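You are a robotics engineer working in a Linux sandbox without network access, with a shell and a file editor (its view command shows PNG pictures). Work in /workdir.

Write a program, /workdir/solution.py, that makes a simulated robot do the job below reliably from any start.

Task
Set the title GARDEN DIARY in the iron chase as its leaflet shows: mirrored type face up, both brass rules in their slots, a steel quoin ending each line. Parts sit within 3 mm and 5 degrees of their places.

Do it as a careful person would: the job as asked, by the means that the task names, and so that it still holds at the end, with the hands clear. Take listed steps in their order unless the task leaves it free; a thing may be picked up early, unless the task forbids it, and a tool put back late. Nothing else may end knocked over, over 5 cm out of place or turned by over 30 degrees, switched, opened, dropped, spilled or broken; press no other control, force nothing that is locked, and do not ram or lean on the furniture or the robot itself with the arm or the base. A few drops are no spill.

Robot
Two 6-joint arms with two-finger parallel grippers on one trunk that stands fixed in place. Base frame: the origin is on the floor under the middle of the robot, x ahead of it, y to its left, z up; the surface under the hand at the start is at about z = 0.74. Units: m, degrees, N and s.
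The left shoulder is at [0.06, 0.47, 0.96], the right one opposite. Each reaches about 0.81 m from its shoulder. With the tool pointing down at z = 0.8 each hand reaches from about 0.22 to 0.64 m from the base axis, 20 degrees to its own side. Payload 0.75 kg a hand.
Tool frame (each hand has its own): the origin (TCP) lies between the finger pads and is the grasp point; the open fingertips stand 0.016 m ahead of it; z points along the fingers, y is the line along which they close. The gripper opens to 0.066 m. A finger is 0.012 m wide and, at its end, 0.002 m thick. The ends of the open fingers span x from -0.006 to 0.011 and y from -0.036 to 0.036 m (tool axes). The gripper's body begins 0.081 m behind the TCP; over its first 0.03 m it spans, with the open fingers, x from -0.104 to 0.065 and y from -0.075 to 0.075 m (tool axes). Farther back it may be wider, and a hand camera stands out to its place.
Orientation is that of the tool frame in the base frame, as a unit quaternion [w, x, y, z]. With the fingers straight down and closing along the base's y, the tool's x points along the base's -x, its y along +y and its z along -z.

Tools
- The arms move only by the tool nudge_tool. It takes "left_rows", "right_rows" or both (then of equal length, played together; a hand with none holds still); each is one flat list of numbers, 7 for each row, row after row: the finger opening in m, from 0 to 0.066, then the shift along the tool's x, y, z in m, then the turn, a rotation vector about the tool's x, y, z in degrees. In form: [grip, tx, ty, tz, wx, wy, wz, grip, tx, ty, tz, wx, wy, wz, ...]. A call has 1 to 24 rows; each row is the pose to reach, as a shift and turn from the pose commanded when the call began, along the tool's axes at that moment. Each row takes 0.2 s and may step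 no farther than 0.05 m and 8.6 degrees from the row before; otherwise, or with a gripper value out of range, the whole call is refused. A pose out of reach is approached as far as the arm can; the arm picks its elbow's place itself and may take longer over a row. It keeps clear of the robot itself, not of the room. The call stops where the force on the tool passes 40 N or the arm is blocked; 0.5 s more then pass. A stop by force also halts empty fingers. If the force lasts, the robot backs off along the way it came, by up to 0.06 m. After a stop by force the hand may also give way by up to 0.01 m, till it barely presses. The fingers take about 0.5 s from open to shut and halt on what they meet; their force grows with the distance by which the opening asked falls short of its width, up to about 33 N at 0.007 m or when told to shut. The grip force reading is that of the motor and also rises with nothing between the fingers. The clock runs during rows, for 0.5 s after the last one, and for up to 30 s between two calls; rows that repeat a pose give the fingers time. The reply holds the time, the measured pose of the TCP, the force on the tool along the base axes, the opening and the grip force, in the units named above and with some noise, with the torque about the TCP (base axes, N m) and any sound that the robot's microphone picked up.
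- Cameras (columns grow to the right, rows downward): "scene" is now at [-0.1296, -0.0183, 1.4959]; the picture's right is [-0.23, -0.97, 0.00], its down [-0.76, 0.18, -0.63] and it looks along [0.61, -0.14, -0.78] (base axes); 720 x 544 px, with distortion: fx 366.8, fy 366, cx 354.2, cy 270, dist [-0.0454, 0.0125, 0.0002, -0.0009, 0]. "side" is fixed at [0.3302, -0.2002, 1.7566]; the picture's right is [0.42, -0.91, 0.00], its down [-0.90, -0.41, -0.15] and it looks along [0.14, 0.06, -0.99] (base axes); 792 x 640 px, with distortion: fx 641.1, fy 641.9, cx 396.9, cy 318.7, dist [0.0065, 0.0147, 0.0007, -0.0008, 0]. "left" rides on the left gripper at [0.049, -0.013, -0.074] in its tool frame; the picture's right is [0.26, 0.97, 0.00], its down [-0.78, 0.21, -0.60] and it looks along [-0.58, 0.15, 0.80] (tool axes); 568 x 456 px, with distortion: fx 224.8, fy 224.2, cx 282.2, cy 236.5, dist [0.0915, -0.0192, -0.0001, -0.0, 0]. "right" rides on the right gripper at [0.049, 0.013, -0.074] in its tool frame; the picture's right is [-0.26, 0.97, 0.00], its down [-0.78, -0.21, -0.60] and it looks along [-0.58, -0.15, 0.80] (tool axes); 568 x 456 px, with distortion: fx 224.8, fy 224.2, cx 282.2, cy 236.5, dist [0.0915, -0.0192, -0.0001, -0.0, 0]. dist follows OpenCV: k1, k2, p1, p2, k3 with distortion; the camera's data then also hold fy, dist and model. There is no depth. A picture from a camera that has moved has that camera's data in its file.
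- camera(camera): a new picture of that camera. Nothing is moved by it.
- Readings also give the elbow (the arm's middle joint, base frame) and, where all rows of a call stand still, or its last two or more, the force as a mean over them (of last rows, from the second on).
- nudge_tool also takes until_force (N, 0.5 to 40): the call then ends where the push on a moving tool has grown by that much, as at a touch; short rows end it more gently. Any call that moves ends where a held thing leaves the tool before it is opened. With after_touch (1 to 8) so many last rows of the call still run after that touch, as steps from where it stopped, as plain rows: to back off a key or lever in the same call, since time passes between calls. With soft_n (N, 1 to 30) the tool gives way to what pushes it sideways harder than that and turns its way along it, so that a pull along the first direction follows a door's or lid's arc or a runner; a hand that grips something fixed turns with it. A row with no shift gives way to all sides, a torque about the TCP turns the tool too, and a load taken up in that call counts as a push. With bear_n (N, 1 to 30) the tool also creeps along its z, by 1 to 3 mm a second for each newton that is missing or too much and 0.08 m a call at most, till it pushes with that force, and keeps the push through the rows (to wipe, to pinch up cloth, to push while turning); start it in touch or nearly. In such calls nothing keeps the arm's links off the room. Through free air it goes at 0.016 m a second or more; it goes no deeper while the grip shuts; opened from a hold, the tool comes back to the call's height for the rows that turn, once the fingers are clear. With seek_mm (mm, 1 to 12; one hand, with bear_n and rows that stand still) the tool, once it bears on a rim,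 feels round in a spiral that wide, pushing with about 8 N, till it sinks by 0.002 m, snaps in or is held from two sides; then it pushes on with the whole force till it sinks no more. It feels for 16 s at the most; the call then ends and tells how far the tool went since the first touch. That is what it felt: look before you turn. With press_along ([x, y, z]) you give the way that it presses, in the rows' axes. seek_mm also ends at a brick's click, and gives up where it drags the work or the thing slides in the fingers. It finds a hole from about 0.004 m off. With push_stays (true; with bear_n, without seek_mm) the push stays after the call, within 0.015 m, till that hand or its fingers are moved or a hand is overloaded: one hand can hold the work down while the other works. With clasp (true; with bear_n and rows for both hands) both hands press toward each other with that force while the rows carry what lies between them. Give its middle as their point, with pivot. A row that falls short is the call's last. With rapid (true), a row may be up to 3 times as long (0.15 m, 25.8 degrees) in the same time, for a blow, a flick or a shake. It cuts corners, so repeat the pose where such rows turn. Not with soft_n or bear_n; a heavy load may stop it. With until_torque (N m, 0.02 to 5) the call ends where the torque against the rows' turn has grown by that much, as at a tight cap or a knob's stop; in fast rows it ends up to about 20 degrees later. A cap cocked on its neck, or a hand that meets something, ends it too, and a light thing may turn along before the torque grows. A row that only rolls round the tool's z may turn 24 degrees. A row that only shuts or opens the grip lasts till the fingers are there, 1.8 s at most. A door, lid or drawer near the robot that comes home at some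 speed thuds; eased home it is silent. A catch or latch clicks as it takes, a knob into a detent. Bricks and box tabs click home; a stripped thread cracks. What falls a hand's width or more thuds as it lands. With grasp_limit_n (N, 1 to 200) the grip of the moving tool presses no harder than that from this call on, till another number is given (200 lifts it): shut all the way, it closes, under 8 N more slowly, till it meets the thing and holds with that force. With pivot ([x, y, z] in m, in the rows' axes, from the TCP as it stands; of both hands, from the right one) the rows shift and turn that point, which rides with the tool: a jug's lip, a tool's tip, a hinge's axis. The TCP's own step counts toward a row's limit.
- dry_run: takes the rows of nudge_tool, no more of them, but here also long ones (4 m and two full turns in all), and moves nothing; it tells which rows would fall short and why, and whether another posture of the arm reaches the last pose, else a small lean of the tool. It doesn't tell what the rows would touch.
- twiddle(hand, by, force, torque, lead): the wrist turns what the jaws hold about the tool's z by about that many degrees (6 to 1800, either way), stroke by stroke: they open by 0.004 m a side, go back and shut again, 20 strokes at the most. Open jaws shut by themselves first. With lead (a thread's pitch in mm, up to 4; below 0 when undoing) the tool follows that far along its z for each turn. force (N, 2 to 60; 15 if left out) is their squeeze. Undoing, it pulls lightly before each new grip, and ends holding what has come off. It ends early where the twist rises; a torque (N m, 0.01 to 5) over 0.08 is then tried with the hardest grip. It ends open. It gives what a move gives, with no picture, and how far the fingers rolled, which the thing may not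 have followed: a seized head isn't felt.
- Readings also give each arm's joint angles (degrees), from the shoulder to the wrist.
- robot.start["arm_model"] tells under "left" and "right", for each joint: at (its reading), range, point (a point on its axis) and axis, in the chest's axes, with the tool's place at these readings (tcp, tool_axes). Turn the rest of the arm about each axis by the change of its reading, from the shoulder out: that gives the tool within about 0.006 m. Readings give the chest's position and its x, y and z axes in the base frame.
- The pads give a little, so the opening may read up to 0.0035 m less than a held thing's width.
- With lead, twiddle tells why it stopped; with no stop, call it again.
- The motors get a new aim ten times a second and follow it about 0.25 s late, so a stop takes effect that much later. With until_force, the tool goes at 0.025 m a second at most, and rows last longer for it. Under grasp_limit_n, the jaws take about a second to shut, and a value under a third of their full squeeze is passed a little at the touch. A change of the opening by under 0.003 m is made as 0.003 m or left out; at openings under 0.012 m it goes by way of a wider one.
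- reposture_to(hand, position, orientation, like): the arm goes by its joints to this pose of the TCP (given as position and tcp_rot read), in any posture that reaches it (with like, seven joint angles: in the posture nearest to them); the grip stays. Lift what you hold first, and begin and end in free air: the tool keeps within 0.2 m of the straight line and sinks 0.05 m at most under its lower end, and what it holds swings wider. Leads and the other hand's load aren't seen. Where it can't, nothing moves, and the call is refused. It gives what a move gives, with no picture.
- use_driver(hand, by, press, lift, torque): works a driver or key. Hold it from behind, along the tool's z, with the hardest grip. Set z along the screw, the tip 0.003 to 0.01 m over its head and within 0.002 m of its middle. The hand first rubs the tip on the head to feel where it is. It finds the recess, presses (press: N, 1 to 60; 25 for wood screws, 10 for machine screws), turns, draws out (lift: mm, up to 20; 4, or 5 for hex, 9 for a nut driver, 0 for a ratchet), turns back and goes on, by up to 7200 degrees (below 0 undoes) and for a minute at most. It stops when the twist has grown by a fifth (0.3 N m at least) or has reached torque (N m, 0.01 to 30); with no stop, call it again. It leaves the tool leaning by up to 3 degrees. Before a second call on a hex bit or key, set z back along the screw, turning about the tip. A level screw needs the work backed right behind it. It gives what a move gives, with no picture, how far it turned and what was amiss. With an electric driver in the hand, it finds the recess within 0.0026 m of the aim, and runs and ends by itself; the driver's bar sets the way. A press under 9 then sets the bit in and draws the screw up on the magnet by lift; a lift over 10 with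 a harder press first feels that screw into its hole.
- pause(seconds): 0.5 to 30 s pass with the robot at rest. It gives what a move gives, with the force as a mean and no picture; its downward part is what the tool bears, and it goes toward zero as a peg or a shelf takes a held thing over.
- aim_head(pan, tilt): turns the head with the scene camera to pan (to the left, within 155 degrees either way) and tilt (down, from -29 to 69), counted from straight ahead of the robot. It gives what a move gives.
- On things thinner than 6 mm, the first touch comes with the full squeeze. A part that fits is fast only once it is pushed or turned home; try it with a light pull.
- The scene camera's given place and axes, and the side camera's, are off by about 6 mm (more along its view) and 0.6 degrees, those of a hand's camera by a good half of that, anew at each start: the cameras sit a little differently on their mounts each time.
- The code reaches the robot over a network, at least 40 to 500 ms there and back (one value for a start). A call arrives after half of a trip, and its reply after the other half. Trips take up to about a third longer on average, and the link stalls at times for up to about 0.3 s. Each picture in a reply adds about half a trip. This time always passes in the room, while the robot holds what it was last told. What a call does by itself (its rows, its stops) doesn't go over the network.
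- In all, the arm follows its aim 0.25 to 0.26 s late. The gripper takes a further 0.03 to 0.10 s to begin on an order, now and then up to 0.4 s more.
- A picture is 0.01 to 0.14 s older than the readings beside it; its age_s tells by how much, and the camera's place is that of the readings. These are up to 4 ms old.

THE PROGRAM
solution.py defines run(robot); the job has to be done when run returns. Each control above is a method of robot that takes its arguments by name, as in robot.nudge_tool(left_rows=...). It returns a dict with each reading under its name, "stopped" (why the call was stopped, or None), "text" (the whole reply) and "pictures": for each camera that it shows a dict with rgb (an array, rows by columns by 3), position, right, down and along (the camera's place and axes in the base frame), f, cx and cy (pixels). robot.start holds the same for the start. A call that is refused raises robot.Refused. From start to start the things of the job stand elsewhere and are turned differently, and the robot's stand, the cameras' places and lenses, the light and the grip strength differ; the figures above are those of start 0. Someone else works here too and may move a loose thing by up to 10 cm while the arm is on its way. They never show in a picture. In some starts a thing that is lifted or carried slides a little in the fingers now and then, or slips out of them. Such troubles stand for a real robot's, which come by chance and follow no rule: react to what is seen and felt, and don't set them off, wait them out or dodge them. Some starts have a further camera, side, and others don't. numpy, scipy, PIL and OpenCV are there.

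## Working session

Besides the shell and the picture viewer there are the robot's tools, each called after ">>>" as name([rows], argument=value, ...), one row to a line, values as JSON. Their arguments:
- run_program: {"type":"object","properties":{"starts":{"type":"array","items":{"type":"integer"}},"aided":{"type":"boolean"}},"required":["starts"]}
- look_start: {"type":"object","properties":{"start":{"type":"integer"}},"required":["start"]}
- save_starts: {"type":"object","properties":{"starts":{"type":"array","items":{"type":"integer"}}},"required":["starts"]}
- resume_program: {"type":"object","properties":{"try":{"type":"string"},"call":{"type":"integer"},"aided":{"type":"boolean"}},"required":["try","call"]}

Start 0 reads:
t: 0.0
left_position: [0.2845, 0.0508, 1.0474]
left_tcp_rot: [-0.003, 0.001, 1.0, 0.008]
left_force: [-0.4, 0.7, -0.2]
left_wrist_torque: [-0.01, 0.06, 0.0]
left_finger_gap: 0.0659
left_gripper_force: 0.0
left_joint angles: [61.9, 25.3, 0.0, 56.8, 0.0, 98.9, 61.7]
left_elbow: [0.1462, 0.31, 1.2061]
right_position: [0.345, -0.2356, 1.0365]
right_tcp_rot: [-0.004, -0.001, 1.0, -0.004]
right_force: [-0.8, -0.6, -0.5]
right_wrist_torque: [0.02, -0.02, 0.02]
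right_finger_gap: 0.0659
right_gripper_force: 0.0
right_joint angles: [39.5, 2.4, 0.0, 91.6, 0.0, 86.7, 39.4]
right_elbow: [0.1159, -0.4239, 1.257]
chest position: [-0.0001, 0.0, 0.9601]
chest axes: [[1.0, 0.0004, 0.0], [-0.0004, 1.0, 0.0], [0.0, 0.0, 1.0]]
head pan, tilt: [-13.3, 51.2]
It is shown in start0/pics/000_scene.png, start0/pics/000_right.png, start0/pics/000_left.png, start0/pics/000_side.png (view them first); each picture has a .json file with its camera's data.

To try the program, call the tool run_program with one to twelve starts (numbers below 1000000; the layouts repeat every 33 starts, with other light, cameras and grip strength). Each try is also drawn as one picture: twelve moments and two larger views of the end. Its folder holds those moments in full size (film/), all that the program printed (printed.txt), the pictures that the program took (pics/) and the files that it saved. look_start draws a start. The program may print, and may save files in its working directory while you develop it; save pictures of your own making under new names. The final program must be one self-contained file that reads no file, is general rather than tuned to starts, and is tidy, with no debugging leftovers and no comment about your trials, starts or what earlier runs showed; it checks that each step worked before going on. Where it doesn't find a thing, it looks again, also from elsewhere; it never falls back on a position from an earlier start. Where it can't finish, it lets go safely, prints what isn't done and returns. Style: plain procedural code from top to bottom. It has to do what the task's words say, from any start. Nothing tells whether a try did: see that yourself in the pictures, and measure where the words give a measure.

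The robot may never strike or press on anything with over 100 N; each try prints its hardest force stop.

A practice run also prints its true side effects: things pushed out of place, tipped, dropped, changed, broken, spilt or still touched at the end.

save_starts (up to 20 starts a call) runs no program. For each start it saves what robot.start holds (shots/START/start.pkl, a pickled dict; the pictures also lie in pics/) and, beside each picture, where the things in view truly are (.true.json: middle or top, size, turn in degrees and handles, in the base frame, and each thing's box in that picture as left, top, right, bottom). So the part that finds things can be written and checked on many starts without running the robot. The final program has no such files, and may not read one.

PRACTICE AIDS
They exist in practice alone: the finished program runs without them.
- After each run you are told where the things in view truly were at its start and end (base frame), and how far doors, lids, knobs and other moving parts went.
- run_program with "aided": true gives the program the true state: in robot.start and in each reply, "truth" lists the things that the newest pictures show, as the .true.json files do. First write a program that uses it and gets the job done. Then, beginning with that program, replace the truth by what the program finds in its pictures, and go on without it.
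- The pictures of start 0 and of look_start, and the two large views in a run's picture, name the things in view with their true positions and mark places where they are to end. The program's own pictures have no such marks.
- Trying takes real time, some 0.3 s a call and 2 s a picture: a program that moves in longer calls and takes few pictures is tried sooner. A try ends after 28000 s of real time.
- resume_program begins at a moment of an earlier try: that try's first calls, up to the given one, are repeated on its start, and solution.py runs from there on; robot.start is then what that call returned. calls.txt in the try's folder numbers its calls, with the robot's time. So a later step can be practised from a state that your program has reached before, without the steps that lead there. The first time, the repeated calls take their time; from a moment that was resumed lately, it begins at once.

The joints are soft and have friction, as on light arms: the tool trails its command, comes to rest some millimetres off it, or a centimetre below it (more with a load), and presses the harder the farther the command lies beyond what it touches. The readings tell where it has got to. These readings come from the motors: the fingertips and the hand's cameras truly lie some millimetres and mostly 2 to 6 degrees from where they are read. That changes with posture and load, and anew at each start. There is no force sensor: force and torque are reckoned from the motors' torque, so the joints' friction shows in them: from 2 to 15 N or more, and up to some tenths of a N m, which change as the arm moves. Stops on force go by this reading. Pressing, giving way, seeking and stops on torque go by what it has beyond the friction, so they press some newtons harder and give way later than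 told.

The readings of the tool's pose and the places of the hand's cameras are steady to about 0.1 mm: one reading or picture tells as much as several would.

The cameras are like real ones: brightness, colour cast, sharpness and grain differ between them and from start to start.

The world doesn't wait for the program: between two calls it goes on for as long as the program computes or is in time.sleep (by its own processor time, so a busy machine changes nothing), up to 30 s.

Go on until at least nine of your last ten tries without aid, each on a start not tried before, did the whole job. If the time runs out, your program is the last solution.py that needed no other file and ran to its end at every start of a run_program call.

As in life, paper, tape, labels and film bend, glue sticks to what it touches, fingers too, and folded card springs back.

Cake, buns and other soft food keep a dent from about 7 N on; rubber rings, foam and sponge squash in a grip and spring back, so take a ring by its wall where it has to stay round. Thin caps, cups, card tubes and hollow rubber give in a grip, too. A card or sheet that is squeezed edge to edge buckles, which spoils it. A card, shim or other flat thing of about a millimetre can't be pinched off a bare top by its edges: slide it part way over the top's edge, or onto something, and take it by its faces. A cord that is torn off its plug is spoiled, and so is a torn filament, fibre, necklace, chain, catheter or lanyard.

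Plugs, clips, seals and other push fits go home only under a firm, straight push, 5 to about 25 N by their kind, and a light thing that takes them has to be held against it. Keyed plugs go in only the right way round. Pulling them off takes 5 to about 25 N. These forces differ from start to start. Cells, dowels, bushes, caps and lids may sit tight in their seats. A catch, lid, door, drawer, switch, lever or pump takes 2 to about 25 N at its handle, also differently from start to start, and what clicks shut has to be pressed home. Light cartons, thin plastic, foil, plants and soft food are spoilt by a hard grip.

```bash
cd /workdir; ls -laR . | head -60; for f in start0/pics/*.json; do echo $f; cat $f; echo; done; nproc; free -g; python3 -c "import cv2, numpy, scipy; print(cv2.__version__, numpy.__version__, scipy.__version__)"; python3 --version
```

```text
.:
total 16
drwxr-xr-x  4 agent agent 4096 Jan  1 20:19 .
drwxr-xr-x 22 root  root  4096 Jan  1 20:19 ..
drwxr-xr-x  2 agent agent 4096 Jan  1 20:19 pics
drwxr-xr-x  3 agent agent 4096 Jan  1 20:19 start0

./pics:
total 8
drwxr-xr-x 2 agent agent 4096 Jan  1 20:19 .
drwxr-xr-x 4 agent agent 4096 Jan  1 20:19 ..

./start0:
total 12
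drwxr-xr-x 3 agent agent 4096 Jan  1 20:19 .
drwxr-xr-x 4 agent agent 4096 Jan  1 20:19 ..
drwxr-xr-x 2 agent agent 4096 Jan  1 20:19 pics

./start0/pics:
total 2068
drwxr-xr-x 2 agent agent   4096 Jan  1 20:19 .
drwxr-xr-x 3 agent agent   4096 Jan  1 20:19 ..
-rw-r--r-- 1 agent agent    274 Jan  1  1970 000_left.json
-rw-r--r-- 1 agent agent 349524 Jan  1  1970 000_left.png
-rw-r--r-- 1 agent agent    274 Jan  1  1970 000_right.json
-rw-r--r-- 1 agent agent 356742 Jan  1  1970 000_right.png
-rw-r--r-- 1 agent agent    280 Jan  1  1970 000_scene.json
-rw-r--r-- 1 agent agent 562518 Jan  1  1970 000_scene.png
-rw-r--r-- 1 agent agent    276 Jan  1  1970 000_side.json
-rw-r--r-- 1 agent agent 813214 Jan  1  1970 000_side.png
start0/pics/000_left.json
{"position": [0.2364, 0.0366, 1.1207], "right": [-0.2537, 0.9671, 0.018], "down": [0.7809, 0.1938, 0.5938], "along": [0.5708, 0.1647, -0.8044], "f": 224.8, "cx": 282.2, "cy": 236.5, "fy": 224.2, "dist": [0.0915, -0.0192, -0.0001, -0.0, 0], "model": "radial", "age_s": 0.031}
start0/pics/000_right.json
{"position": [0.2965, -0.2219, 1.1119], "right": [0.2543, 0.9671, -0.0093], "down": [0.7821, -0.2, 0.5903], "along": [0.569, -0.1574, -0.8072], "f": 224.8, "cx": 282.2, "cy": 236.5, "fy": 224.2, "dist": [0.0915, -0.0192, -0.0001, -0.0, 0], "model": "radial", "age_s": 0.024}
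start0/pics/000_scene.json
{"position": [-0.1296, -0.0183, 1.4959], "right": [-0.2291, -0.9734, 0.0], "down": [-0.7588, 0.1786, -0.6264], "along": [0.6097, -0.1435, -0.7795], "f": 366.8, "cx": 354.2, "cy": 270.0, "fy": 366.0, "dist": [-0.0454, 0.0125, 0.0002, -0.0009, 0], "model": "radial", "age_s": 0.032}
start0/pics/000_side.json
{"position": [0.3302, -0.2002, 1.7566], "right": [0.4196, -0.9077, 0.0], "down": [-0.8971, -0.4146, -0.1526], "along": [0.1386, 0.064, -0.9883], "f": 641.1, "cx": 396.9, "cy": 318.7, "fy": 641.9, "dist": [0.0065, 0.0147, 0.0007, -0.0008, 0], "model": "radial", "age_s": 0.064}
2
               total        used        free      shared  buff/cache   available
Mem:               3           0           3           0           0           3
Swap:              0           0           0
4.12.0 2.3.5 1.16.1
Python 3.13.15
```

View /workdir/start0/pics/000_scene.png

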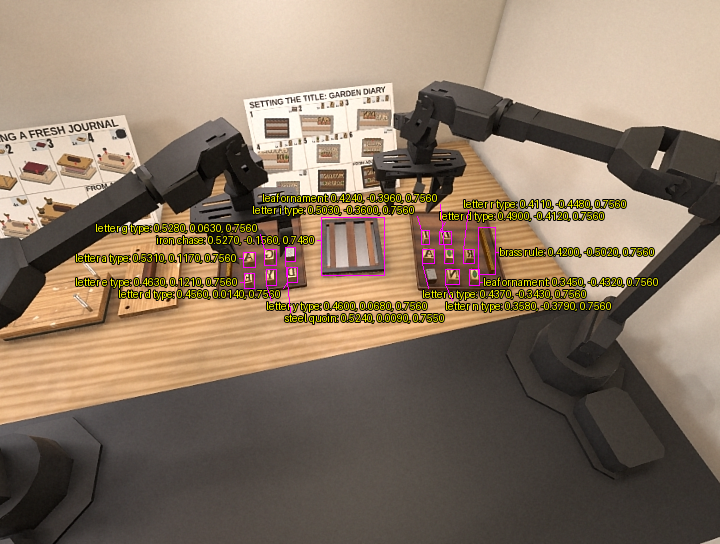

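View /workdir/start0/pics/000_right.png

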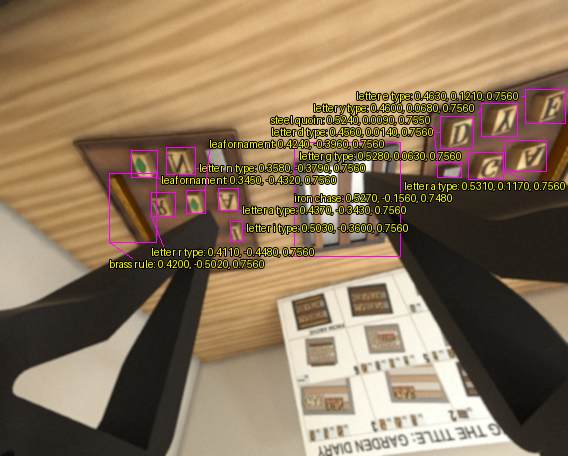

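View /workdir/start0/pics/000_left.png

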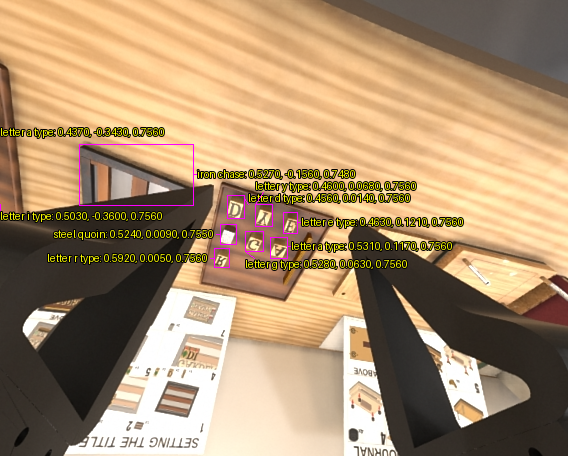

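View /workdir/start0/pics/000_side.png

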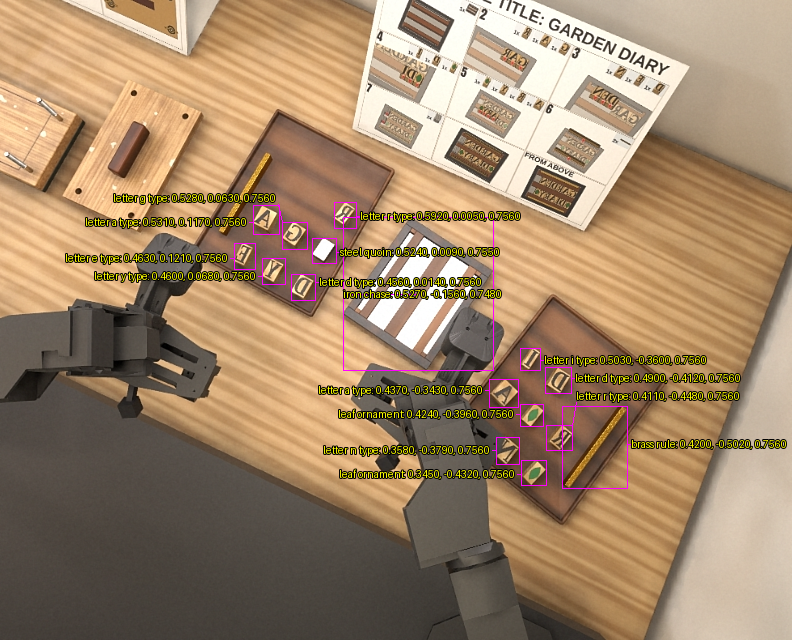

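>>> save_starts(starts=[0,1,2,3,4,5,6,7,8,9,10,11,12,13,14,15,16,17,18,19])

```text
shots/0: start.pkl, pics/000_scene.true.json, pics/000_right.true.json, pics/000_left.true.json, pics/000_side.true.json
shots/1: start.pkl, pics/000_scene.true.json, pics/000_right.true.json, pics/000_left.true.json, pics/000_side.true.json
shots/2: start.pkl, pics/000_scene.true.json, pics/000_right.true.json, pics/000_left.true.json, pics/000_side.true.json
shots/3: start.pkl, pics/000_scene.true.json, pics/000_right.true.json, pics/000_left.true.json, pics/000_side.true.json
shots/4: start.pkl, pics/000_scene.true.json, pics/000_right.true.json, pics/000_left.true.json, pics/000_side.true.json
shots/5: start.pkl, pics/000_scene.true.json, pics/000_right.true.json, pics/000_left.true.json, pics/000_side.true.json
shots/6: start.pkl, pics/000_scene.true.json, pics/000_right.true.json, pics/000_left.true.json, pics/000_side.true.json
shots/7: start.pkl, pics/000_scene.true.json, pics/000_right.true.json, pics/000_left.true.json, pics/000_side.true.json
shots/8: start.pkl, pics/000_scene.true.json, pics/000_right.true.json, pics/000_left.true.json, pics/000_side.true.json
shots/9: start.pkl, pics/000_scene.true.json, pics/000_right.true.json, pics/000_left.true.json, pics/000_side.true.json
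shots/10: start.pkl, pics/000_scene.true.json, pics/000_right.true.json, pics/000_left.true.json, pics/000_side.true.json
shots/11: start.pkl, pics/000_scene.true.json, pics/000_right.true.json, pics/000_left.true.json, pics/000_side.true.json
shots/12: start.pkl, pics/000_scene.true.json, pics/000_right.true.json, pics/000_left.true.json, pics/000_side.true.json
shots/13: start.pkl, pics/000_scene.true.json, pics/000_right.true.json, pics/000_left.true.json, pics/000_side.true.json
shots/14: start.pkl, pics/000_scene.true.json, pics/000_right.true.json, pics/000_left.true.json, pics/000_side.true.json
shots/15: start.pkl, pics/000_scene.true.json, pics/000_right.true.json, pics/000_left.true.json, pics/000_side.true.json
shots/16: start.pkl, pics/000_scene.true.json, pics/000_right.true.json, pics/000_left.true.json, pics/000_side.true.json
shots/17: start.pkl, pics/000_scene.true.json, pics/000_right.true.json, pics/000_left.true.json, pics/000_side.true.json
shots/18: start.pkl, pics/000_scene.true.json, pics/000_right.true.json, pics/000_left.true.json, pics/000_side.true.json
shots/19: start.pkl, pics/000_scene.true.json, pics/000_right.true.json, pics/000_left.true.json, pics/000_side.true.json
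```

```bash
cd /workdir; ls shots/0 shots/0/pics; cat shots/0/pics/000_side.true.json; echo; python3 -c "
import pickle
d=pickle.load(open('shots/0/start.pkl','rb'))
for k,v in d.items():
    if k=='pictures':
        for c,p in v.items(): print(c,{a:(b if a!='rgb' else b.shape) for a,b in p.items()})
    else: print(repr(k),':',v)
"
```

```text
shots/0:
pics
start.pkl

shots/0/pics:
000_left.json
000_left.png
000_left.true.json
000_right.json
000_right.png
000_right.true.json
000_scene.json
000_scene.png
000_scene.true.json
000_side.json
000_side.png
000_side.true.json
{"time_s": 0.0, "things": [{"name": "iron chase", "centre": [0.527, -0.156, 0.748], "size": [0.192, 0.16, 0.016], "yaw": -9.0, "tilt": 0, "foot_top_z": [0.74, 0.756], "box": [343, 217, 493, 370]}, {"name": "letter g type", "centre": [0.528, 0.063, 0.756], "size": [0.024, 0.032, 0.023], "yaw": -98.0, "tilt": 0, "foot_top_z": [0.744, 0.767], "box": [282, 222, 307, 249]}, {"name": "letter a type", "centre": [0.437, -0.343, 0.756], "size": [0.028, 0.032, 0.023], "yaw": -110.0, "tilt": 0, "foot_top_z": [0.744, 0.767], "box": [489, 379, 518, 407]}, {"name": "letter r type", "centre": [0.592, 0.005, 0.756], "size": [0.02, 0.032, 0.023], "yaw": -100.0, "tilt": 0, "foot_top_z": [0.744, 0.767], "box": [334, 202, 356, 228]}, {"name": "letter d type", "centre": [0.49, -0.412, 0.756], "size": [0.023, 0.032, 0.023], "yaw": -98.0, "tilt": 0, "foot_top_z": [0.744, 0.767], "box": [545, 367, 571, 393]}, {"name": "letter e type", "centre": [0.463, 0.121, 0.756], "size": [0.018, 0.032, 0.023], "yaw": -90.0, "tilt": 0, "foot_top_z": [0.744, 0.767], "box": [234, 243, 255, 269]}, {"name": "letter n type", "centre": [0.358, -0.379, 0.756], "size": [0.026, 0.032, 0.023], "yaw": -105.0, "tilt": 0, "foot_top_z": [0.744, 0.767], "box":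 [496, 437, 519, 464]}, {"name": "leaf ornament", "centre": [0.345, -0.432, 0.756], "size": [0.017, 0.032, 0.023], "yaw": -110.0, "tilt": 0, "foot_top_z": [0.744, 0.767], "box": [521, 460, 546, 485]}, {"name": "letter d type", "centre": [0.456, 0.014, 0.756], "size": [0.023, 0.032, 0.023], "yaw": -94.0, "tilt": 0, "foot_top_z": [0.744, 0.767], "box": [291, 274, 315, 300]}, {"name": "letter i type", "centre": [0.503, -0.36, 0.756], "size": [0.013, 0.032, 0.023], "yaw": -100.0, "tilt": 0, "foot_top_z": [0.744, 0.767], "box": [520, 348, 540, 370]}, {"name": "letter a type", "centre": [0.531, 0.117, 0.756], "size": [0.028, 0.032, 0.023], "yaw": -92.0, "tilt": 0, "foot_top_z": [0.744, 0.767], "box": [253, 205, 279, 234]}, {"name": "letter r type", "centre": [0.411, -0.448, 0.756], "size": [0.02, 0.032, 0.023], "yaw": -106.0, "tilt": 0, "foot_top_z": [0.744, 0.767], "box": [546, 425, 572, 450]}, {"name": "letter y type", "centre": [0.46, 0.068, 0.756], "size": [0.022, 0.032, 0.023], "yaw": -94.0, "tilt": 0, "foot_top_z": [0.744, 0.767], "box": [262, 258, 285, 284]}, {"name": "leaf ornament", "centre": [0.424, -0.396, 0.756], "size": [0.017, 0.032, 0.023], "yaw": -106.0, "tilt": 0, "foot_top_z": [0.744, 0.767], "box": [520, 404, 543, 426]}, {"name": "brass rule", "centre": [0.42, -0.502, 0.756], "size": [0.15, 0.008, 0.023], "yaw": -14.0, "tilt": 0, "foot_top_z": [0.744, 0.767], "box": [562, 406, 627, 488]}, {"name": "steel quoin", "centre": [0.524, 0.009, 0.755], "size": [0.022, 0.032, 0.021], "yaw": -98.0, "tilt": 0, "foot_top_z": [0.744, 0.765], "box": [312, 238, 336, 263]}]}
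'stopped' : None
'text' : t: 0.0
left_position: [0.2845, 0.0508, 1.0474]
left_tcp_rot: [-0.003, 0.001, 1.0, 0.008]
left_force: [-0.4, 0.7, -0.2]
left_wrist_torque: [-0.01, 0.06, 0.0]
left_finger_gap: 0.0659
left_gripper_force: 0.0
left_joint angles: [61.9, 25.3, 0.0, 56.8, 0.0, 98.9, 61.7]
left_elbow: [0.1462, 0.31, 1.2061]
right_position: [0.345, -0.2356, 1.0365]
right_tcp_rot: [-0.004, -0.001, 1.0, -0.004]
right_force: [-0.8, -0.6, -0.5]
right_wrist_torque: [0.02, -0.02, 0.02]
right_finger_gap: 0.0659
right_gripper_force: 0.0
right_joint angles: [39.5, 2.4, 0.0, 91.6, 0.0, 86.7, 39.4]
right_elbow: [0.1159, -0.4239, 1.257]
chest position: [-0.0001, 0.0, 0.9601]
chest axes: [[1.0, 0.0004, 0.0], [-0.0004, 1.0, 0.0], [0.0, 0.0, 1.0]]
head pan, tilt: [-13.3, 51.2]
't' : 0.0
'left_position' : [0.2845, 0.0508, 1.0474]
'left_tcp_rot' : [-0.003, 0.001, 1.0, 0.008]
'left_force' : [-0.4, 0.7, -0.2]
'left_wrist_torque' : [-0.01, 0.06, 0.0]
'left_finger_gap' : 0.0659
'left_gripper_force' : 0.0
'left_joint angles' : [61.9, 25.3, 0.0, 56.8, 0.0, 98.9, 61.7]
'left_elbow' : [0.1462, 0.31, 1.2061]
'right_position' : [0.345, -0.2356, 1.0365]
'right_tcp_rot' : [-0.004, -0.001, 1.0, -0.004]
'right_force' : [-0.8, -0.6, -0.5]
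'right_wrist_torque' : [0.02, -0.02, 0.02]
'right_finger_gap' : 0.0659
'right_gripper_force' : 0.0
'right_joint angles' : [39.5, 2.4, 0.0, 91.6, 0.0, 86.7, 39.4]
'right_elbow' : [0.1159, -0.4239, 1.257]
'chest position' : [-0.0001, 0.0, 0.9601]
'chest axes' : [[1.0, 0.0004, 0.0], [-0.0004, 1.0, 0.0], [0.0, 0.0, 1.0]]
'head pan, tilt' : [-13.3, 51.2]
scene {'position': array([-0.1296, -0.0183,  1.4959]), 'right': array([-0.2291, -0.9734,  0.    ]), 'down': array([-0.7588,  0.1786, -0.6264]), 'along': array([ 0.6097, -0.1435, -0.7795]), 'f': 366.8, 'cx': 354.2, 'cy': 270.0, 'fy': 366.0, 'dist': array([-0.0454,  0.0125,  0.0002, -0.0009,  0.    ]), 'model': 'radial', 'age_s': 0.032, 'rgb': (544, 720, 3)}
right {'position': array([ 0.2965, -0.2219,  1.1119]), 'right': array([ 0.2543,  0.9671, -0.0093]), 'down': array([ 0.7821, -0.2   ,  0.5903]), 'along': array([ 0.569 , -0.1574, -0.8072]), 'f': 224.8, 'cx': 282.2, 'cy': 236.5, 'fy': 224.2, 'dist': array([ 0.0915, -0.0192, -0.0001, -0.    ,  0.    ]), 'model': 'radial', 'age_s': 0.024, 'rgb': (456, 568, 3)}
left {'position': array([0.2364, 0.0366, 1.1207]), 'right': array([-0.2537,  0.9671,  0.018 ]), 'down': array([0.7809, 0.1938, 0.5938]), 'along': array([ 0.5708,  0.1647, -0.8044]), 'f': 224.8, 'cx': 282.2, 'cy': 236.5, 'fy': 224.2, 'dist': array([ 0.0915, -0.0192, -0.0001, -0.    ,  0.    ]), 'model': 'radial', 'age_s': 0.031, 'rgb': (456, 568, 3)}
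side {'position': array([ 0.3302, -0.2002,  1.7566]), 'right': array([ 0.4196, -0.9077,  0.    ]), 'down': array([-0.8971, -0.4146, -0.1526]), 'along': array([ 0.1386,  0.064 , -0.9883]), 'f': 641.1, 'cx': 396.9, 'cy': 318.7, 'fy': 641.9, 'dist': array([ 0.0065,  0.0147,  0.0007, -0.0008,  0.    ]), 'model': 'radial', 'age_s': 0.064, 'rgb': (640, 792, 3)}
'arm_model' : {'left': {'at': [61.87, 25.28, 0.0, 56.84, 0.0, 98.86, 61.67], 'range': [[-175.0, 175.0], [-104.0, 70.0], [0.0, 0.0], [2.0, 178.0], [-175.0, 175.0], [-105.0, 126.0], [-175.0, 175.0]], 'point': [[0.06, 0.47, -0.048], [0.06, 0.47, 0.0], [0.06, 0.47, 0.0], [0.1458, 0.3096, 0.2459], [0.2392, 0.1348, 0.2733], [0.2859, 0.0475, 0.287], [0.2851, 0.0491, 0.1823]], 'axis': [[0.0, 0.0, -1.0], [0.8819, 0.4715, 0.0], [0.0, 0.0, 0.0], [0.8819, 0.4715, 0.0], [-0.467, 0.8735, -0.1372], [0.8819, 0.4715, 0.0001], [0.0079, -0.015, 0.9999]], 'slides': [False, False, False, False, False, False, False], 'tcp': [0.2844, 0.0505, 0.0873], 'tool_axes': [[-1.0, 0.0026, 0.0072], [0.0027, 0.9999, 0.0149], [-0.0071, 0.015, -0.9999]]}, 'right': {'at': [39.45, 2.42, 0.0, 91.59, -0.02, 86.75, 39.35], 'range': [[-175.0, 175.0], [-104.0, 70.0], [0.0, 0.0], [2.0, 178.0], [-175.0, 175.0], [-105.0, 126.0], [-175.0, 175.0]], 'point': [[0.06, -0.47, -0.048], [0.06, -0.47, 0.0], [0.06, -0.47, 0.0], [0.1157, -0.4241, 0.2972], [0.2698, -0.2974, 0.2832], [0.3468, -0.234, 0.2762], [0.3457, -0.2349, 0.1715]], 'axis': [[0.0, 0.0, 1.0], [-0.6354, 0.7722, 0.0], [0.0, 0.0, 0.0], [-0.6354, 0.7722, 0.0], [0.7703, 0.6339, -0.07], [-0.6355, 0.7721, -0.0003], [-0.0101, -0.0087, -0.9999]], 'slides': [False, False, False, False, False, False, False], 'tcp': [0.3449, -0.2357, 0.0765], 'tool_axes': [[-1.0, -0.0009, 0.0093], [-0.001, 1.0, -0.0087], [-0.0093, -0.0087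, -0.9999]]}}
```

View /workdir/shots/0/pics/000_side.png

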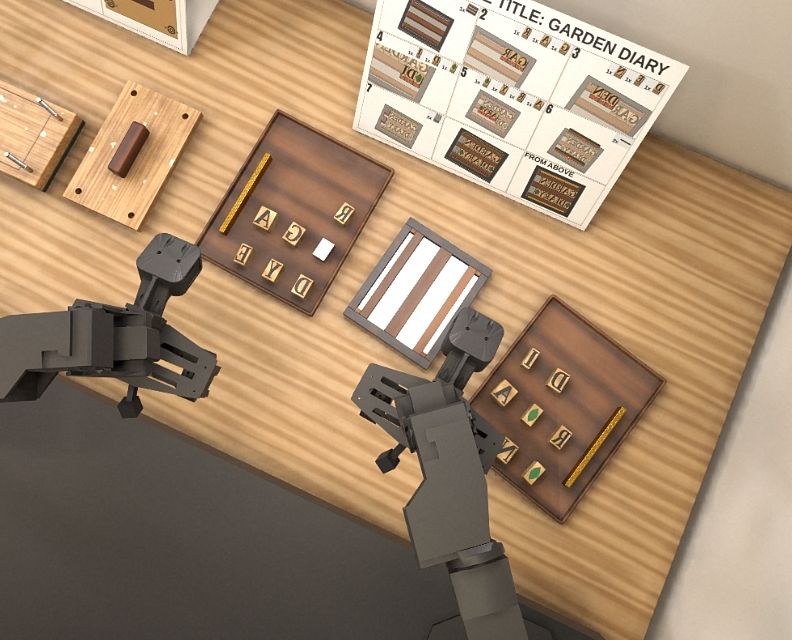

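```bash
cd /workdir; mkdir -p tmp; python3 -c "
import cv2, numpy as np
ims=[cv2.imread(f'shots/{i}/pics/000_side.png') for i in range(1,7)]
print([i.shape for i in ims])
ims=[cv2.resize(i,(660,533)) for i in ims]
cv2.imwrite('tmp/a.png',np.vstack([np.hstack(ims[:3]),np.hstack(ims[3:])]))
"
python3 - <<'E'
import json,glob,pickle
for s in range(20):
    T={}
    for f in glob.glob(f'/workdir/shots/{s}/pics/*.true.json'):
        for t in json.load(open(f))['things']:
            T[(t['name'],tuple(t['centre']))]=t
    d=pickle.load(open(f'/workdir/shots/{s}/start.pkl','rb'))
    c=[t for t in T.values() if t['name']=='iron chase'][0]
    print(s,len(T),c['centre'],c['size'],c['yaw'],d['left_position'],d['right_position'],d['head pan, tilt'],d['chest position'],[ (k,p['rgb'].shape[:2],p['f']) for k,p in d['pictures'].items()])
E
```

```text
[(640, 792, 3), (640, 792, 3), (640, 792, 3), (640, 792, 3), (640, 792, 3), (640, 792, 3)]
0 16 [0.527, -0.156, 0.748] [0.192, 0.16, 0.016] -9.0 [0.2845, 0.0508, 1.0474] [0.345, -0.2356, 1.0365] [-13.3, 51.2] [-0.0001, 0.0, 0.9601] [('scene', (544, 720), 366.8), ('right', (456, 568), 224.8), ('left', (456, 568), 224.8), ('side', (640, 792), 641.1)]
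1 16 [0.564, -0.157, 0.748] [0.192, 0.16, 0.016] 4.0 [0.2672, 0.1113, 1.0805] [0.3219, -0.1443, 1.0279] [-3.7, 37.5] [-0.0002, 0.0, 0.96] [('scene', (544, 720), 349.7), ('right', (456, 568), 224.8), ('left', (456, 568), 224.8), ('side', (640, 792), 783.6)]
2 16 [0.523, -0.114, 0.748] [0.192, 0.16, 0.016] -90.0 [0.3875, 0.153, 0.9516] [0.3246, -0.1377, 0.9998] [-10.1, 57.8] [-0.0001, -0.0001, 0.9601] [('scene', (544, 720), 338.5), ('right', (456, 568), 224.8), ('left', (456, 568), 224.8), ('side', (640, 792), 724.6)]
3 16 [0.652, -0.099, 0.748] [0.192, 0.16, 0.016] -7.0 [0.3168, 0.1551, 1.0195] [0.3241, -0.1378, 1.0189] [-0.1, 44.4] [0.0, -0.0001, 0.9599] [('scene', (544, 720), 381.9), ('right', (456, 568), 224.8), ('left', (456, 568), 224.8), ('side', (640, 792), 748.7)]
4 16 [0.503, -0.157, 0.748] [0.192, 0.16, 0.016] -1.0 [0.2688, 0.1057, 1.0678] [0.3567, -0.2165, 1.0223] [-8.6, 48.2] [0.0, 0.0001, 0.9601] [('scene', (544, 720), 369.5), ('right', (456, 568), 224.8), ('left', (456, 568), 224.8), ('side', (640, 792), 853.4)]
5 16 [0.521, -0.163, 0.748] [0.192, 0.16, 0.016] -91.0 [0.344, 0.0776, 1.0205] [0.3652, -0.2005, 1.0036] [-23.2, 55.3] [0.0001, -0.0, 0.9602] [('scene', (544, 720), 344.4), ('right', (456, 568), 224.8), ('left', (456, 568), 224.8), ('side', (640, 792), 643.5)]
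6 16 [0.533, -0.087, 0.748] [0.192, 0.16, 0.016] -91.0 [0.3355, 0.108, 0.9996] [0.3157, -0.1587, 1.0678] [-8.2, 50.3] [0.0001, -0.0, 0.9598] [('scene', (544, 720), 303.5), ('right', (456, 568), 224.8), ('left', (456, 568), 224.8), ('side', (640, 792), 853.4)]
7 16 [0.489, -0.098, 0.748] [0.192, 0.16, 0.016] -96.0 [0.2625, 0.122, 1.0777] [0.3343, -0.1118, 1.043] [1.0, 46.3] [-0.0001, -0.0001, 0.9599] [('scene', (544, 720), 357.0), ('right', (456, 568), 224.8), ('left', (456, 568), 224.8), ('side', (640, 792), 853.4)]
8 16 [0.399, -0.153, 0.748] [0.192, 0.16, 0.016] -179.0 [0.2844, 0.0478, 1.0589] [0.4269, -0.2649, 0.998] [-20.9, 49.5] [0.0001, -0.0, 0.9598] [('scene', (544, 720), 295.9), ('right', (456, 568), 224.8), ('left', (456, 568), 224.8), ('side', (640, 792), 627.5)]
9 16 [0.482, -0.147, 0.748] [0.192, 0.16, 0.016] -95.0 [0.3385, 0.0989, 1.0403] [0.2632, -0.1184, 1.0786] [-9.5, 49.7] [-0.0001, 0.0001, 0.9599] [('scene', (544, 720), 396.6), ('right', (456, 568), 224.8), ('left', (456, 568), 224.8), ('side', (640, 792), 797.4)]
10 16 [0.529, -0.101, 0.748] [0.192, 0.16, 0.016] -82.0 [0.2756, 0.0859, 1.0608] [0.312, -0.1646, 1.053] [-11.1, 60.1] [0.0002, 0.0001, 0.96] [('scene', (544, 720), 351.4), ('right', (456, 568), 224.8), ('left', (456, 568), 224.8), ('side', (640, 792), 707.1)]
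11 16 [0.386, -0.103, 0.748] [0.192, 0.16, 0.016] -169.0 [0.3213, 0.1471, 1.0218] [0.3651, -0.2021, 1.0204] [-15.7, 57.3] [-0.0, 0.0001, 0.96] [('scene', (544, 720), 355.2), ('right', (456, 568), 224.8), ('left', (456, 568), 224.8), ('side', (640, 792), 853.4)]
12 16 [0.579, -0.147, 0.748] [0.192, 0.16, 0.016] 160.0 [0.3436, 0.0782, 1.0356] [0.3223, -0.1426, 1.0258] [-2.6, 55.3] [0.0001, -0.0, 0.9599] [('scene', (544, 720), 290.5), ('right', (456, 568), 224.8), ('left', (456, 568), 224.8), ('side', (640, 792), 853.4)]
13 16 [0.588, -0.143, 0.748] [0.192, 0.16, 0.016] 92.0 [0.334, 0.111, 0.9809] [0.347, -0.2324, 1.0052] [-3.9, 45.3] [-0.0001, -0.0001, 0.96] [('scene', (544, 720), 375.9), ('right', (456, 568), 224.8), ('left', (456, 568), 224.8), ('side', (640, 792), 853.4)]
14 16 [0.533, -0.137, 0.748] [0.192, 0.16, 0.016] -177.0 [0.336, 0.108, 1.0363] [0.3702, -0.1902, 0.9929] [-5.1, 53.3] [-0.0, 0.0001, 0.96] [('scene', (544, 720), 321.5), ('right', (456, 568), 224.8), ('left', (456, 568), 224.8), ('side', (640, 792), 752.9)]
15 16 [0.514, -0.145, 0.748] [0.192, 0.16, 0.016] -92.0 [0.2749, 0.0881, 1.0508] [0.3532, -0.2234, 1.0589] [-21.9, 51.0] [0.0, -0.0, 0.96] [('scene', (544, 720), 328.3), ('right', (456, 568), 224.8), ('left', (456, 568), 224.8), ('side', (640, 792), 722.2)]
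16 16 [0.457, -0.159, 0.748] [0.192, 0.16, 0.016] -165.0 [0.3399, 0.0934, 1.041] [0.3516, -0.2257, 1.0755] [-14.0, 57.4] [-0.0001, -0.0001, 0.96] [('scene', (544, 720), 396.3), ('right', (456, 568), 224.8), ('left', (456, 568), 224.8), ('side', (640, 792), 670.7)]
17 16 [0.466, -0.162, 0.748] [0.192, 0.16, 0.016] -91.0 [0.342, 0.084, 0.9716] [0.3428, -0.2386, 1.0432] [-9.5, 47.7] [-0.0001, -0.0001, 0.9602] [('scene', (544, 720), 297.7), ('right', (456, 568), 224.8), ('left', (456, 568), 224.8), ('side', (640, 792), 683.1)]
18 16 [0.507, -0.101, 0.748] [0.192, 0.16, 0.016] 9.0 [0.3298, 0.1259, 1.0347] [0.3286, -0.1284, 1.045] [-16.7, 61.1] [-0.0001, 0.0, 0.9599] [('scene', (544, 720), 344.7), ('right', (456, 568), 224.8), ('left', (456, 568), 224.8), ('side', (640, 792), 637.2)]
19 16 [0.522, -0.103, 0.748] [0.192, 0.16, 0.016] -90.0 [0.3295, 0.1266, 0.9902] [0.3293, -0.1263, 1.0439] [-18.6, 39.4] [0.0, -0.0002, 0.9601] [('scene', (544, 720), 316.3), ('right', (456, 568), 224.8), ('left', (456, 568), 224.8), ('side', (640, 792), 719.9)]
```

View /workdir/tmp/a.png

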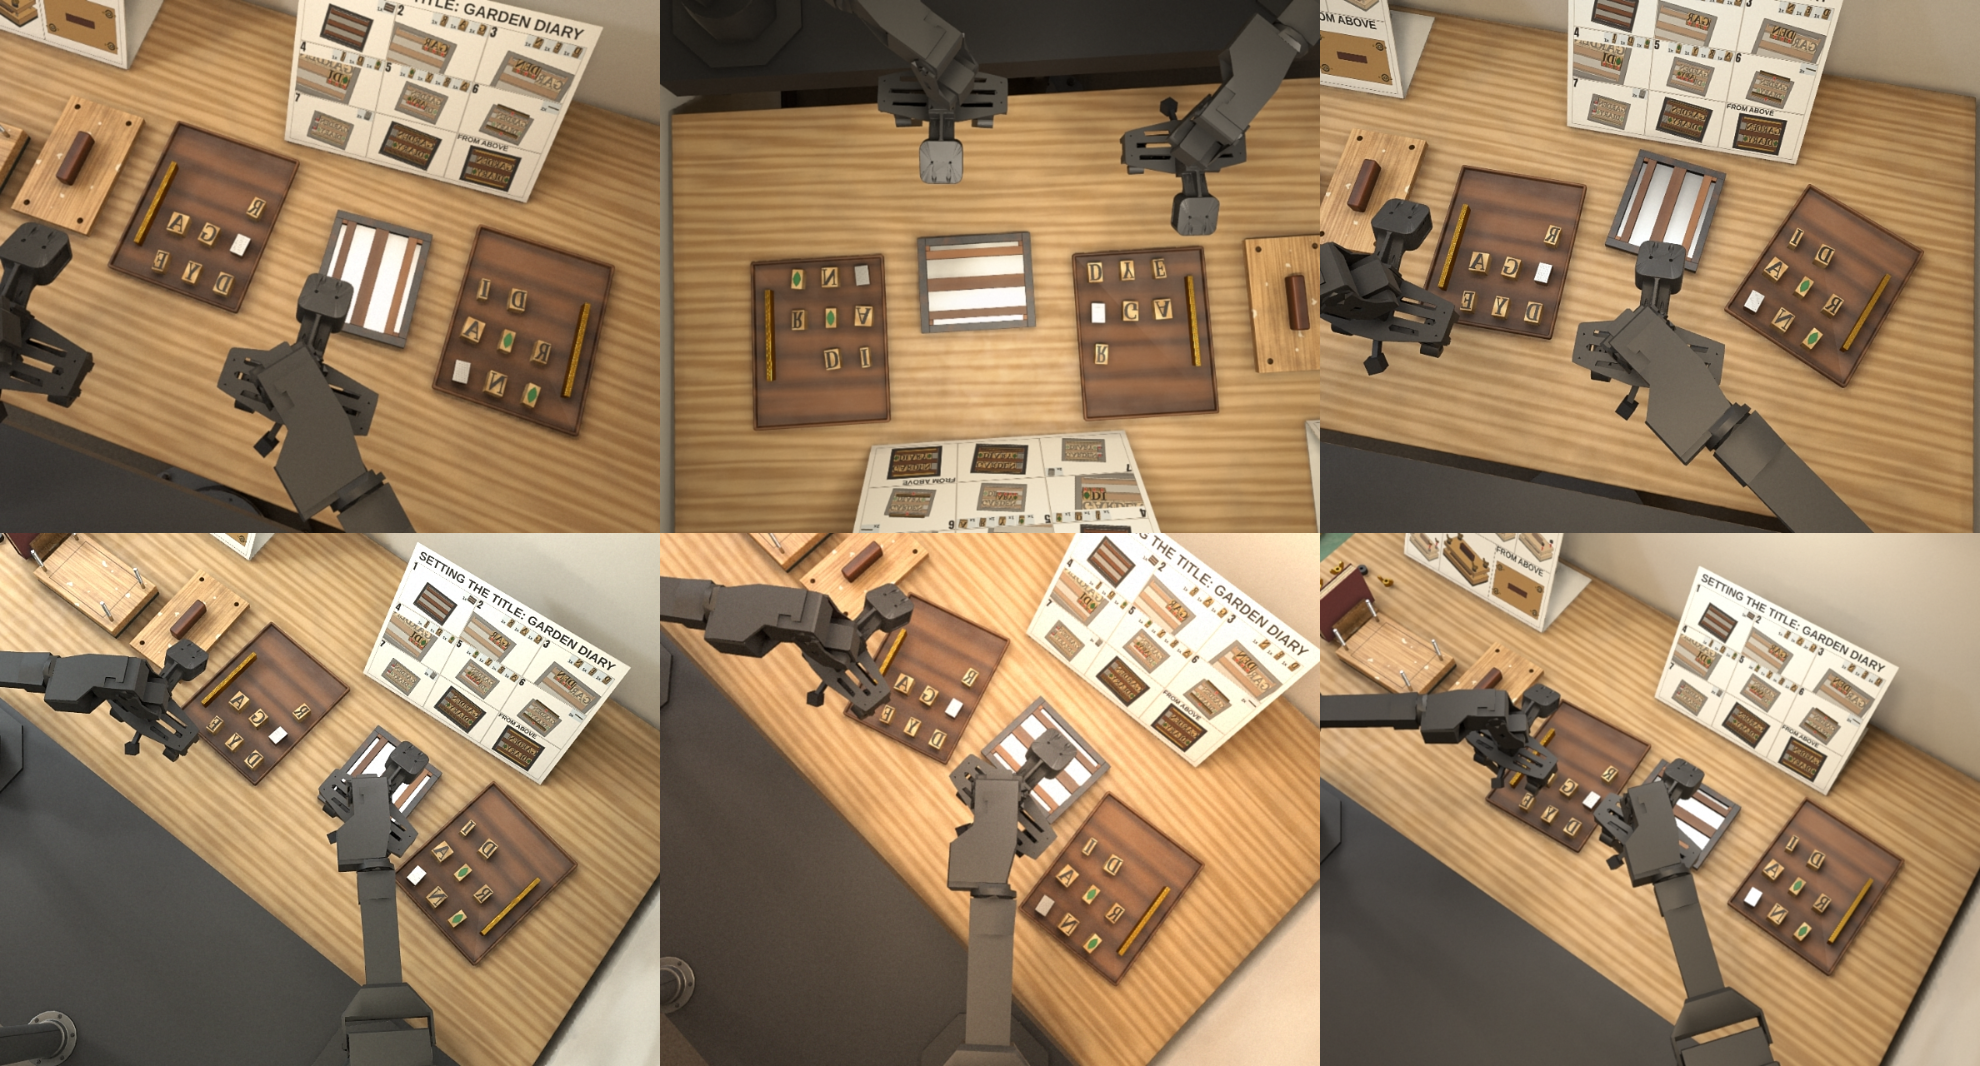

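>>> look_start(start=1)

```text
t: 0.0
left_position: [0.2672, 0.1113, 1.0805]
left_tcp_rot: [-0.004, 0.002, 1.0, 0.007]
left_force: [-0.6, -0.1, 1.1]
left_wrist_torque: [-0.01, 0.03, -0.01]
left_finger_gap: 0.0661
left_gripper_force: 0.0
left_joint angles: [60.0, 11.9, 0.0, 70.7, 0.0, 98.4, 59.8]
left_elbow: [0.12, 0.3659, 1.2408]
right_position: [0.3219, -0.1443, 1.0279]
right_tcp_rot: [-0.005, -0.002, 1.0, -0.006]
right_force: [0.4, 0.9, 0.6]
right_wrist_torque: [0.0, 0.03, -0.03]
right_finger_gap: 0.0661
right_gripper_force: 0.0
right_joint angles: [51.2, 12.2, 0.0, 80.4, 0.0, 88.4, 50.9]
right_elbow: [0.136, -0.375, 1.241]
chest position: [-0.0002, 0.0, 0.96]
chest axes: [[1.0, 0.0, 0.0], [0.0, 1.0, 0.0], [0.0, 0.0, 1.0]]
head pan, tilt: [-3.7, 37.5]
pictures: runs/002_start1/pics/000_scene.png, runs/002_start1/pics/000_right.png, runs/002_start1/pics/000_left.png, runs/002_start1/pics/000_side.png
```

```bash
cd /workdir; python3 -c "
import cv2, numpy as np
ims=[cv2.imread(f'shots/{i}/pics/000_side.png') for i in range(8,17)]
ims=[cv2.resize(i,(660,533)) for i in ims]
cv2.imwrite('tmp/a.png',np.vstack([np.hstack(ims[:3]),np.hstack(ims[3:6]),np.hstack(ims[6:])]))
"

```

```text
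(no output)
```

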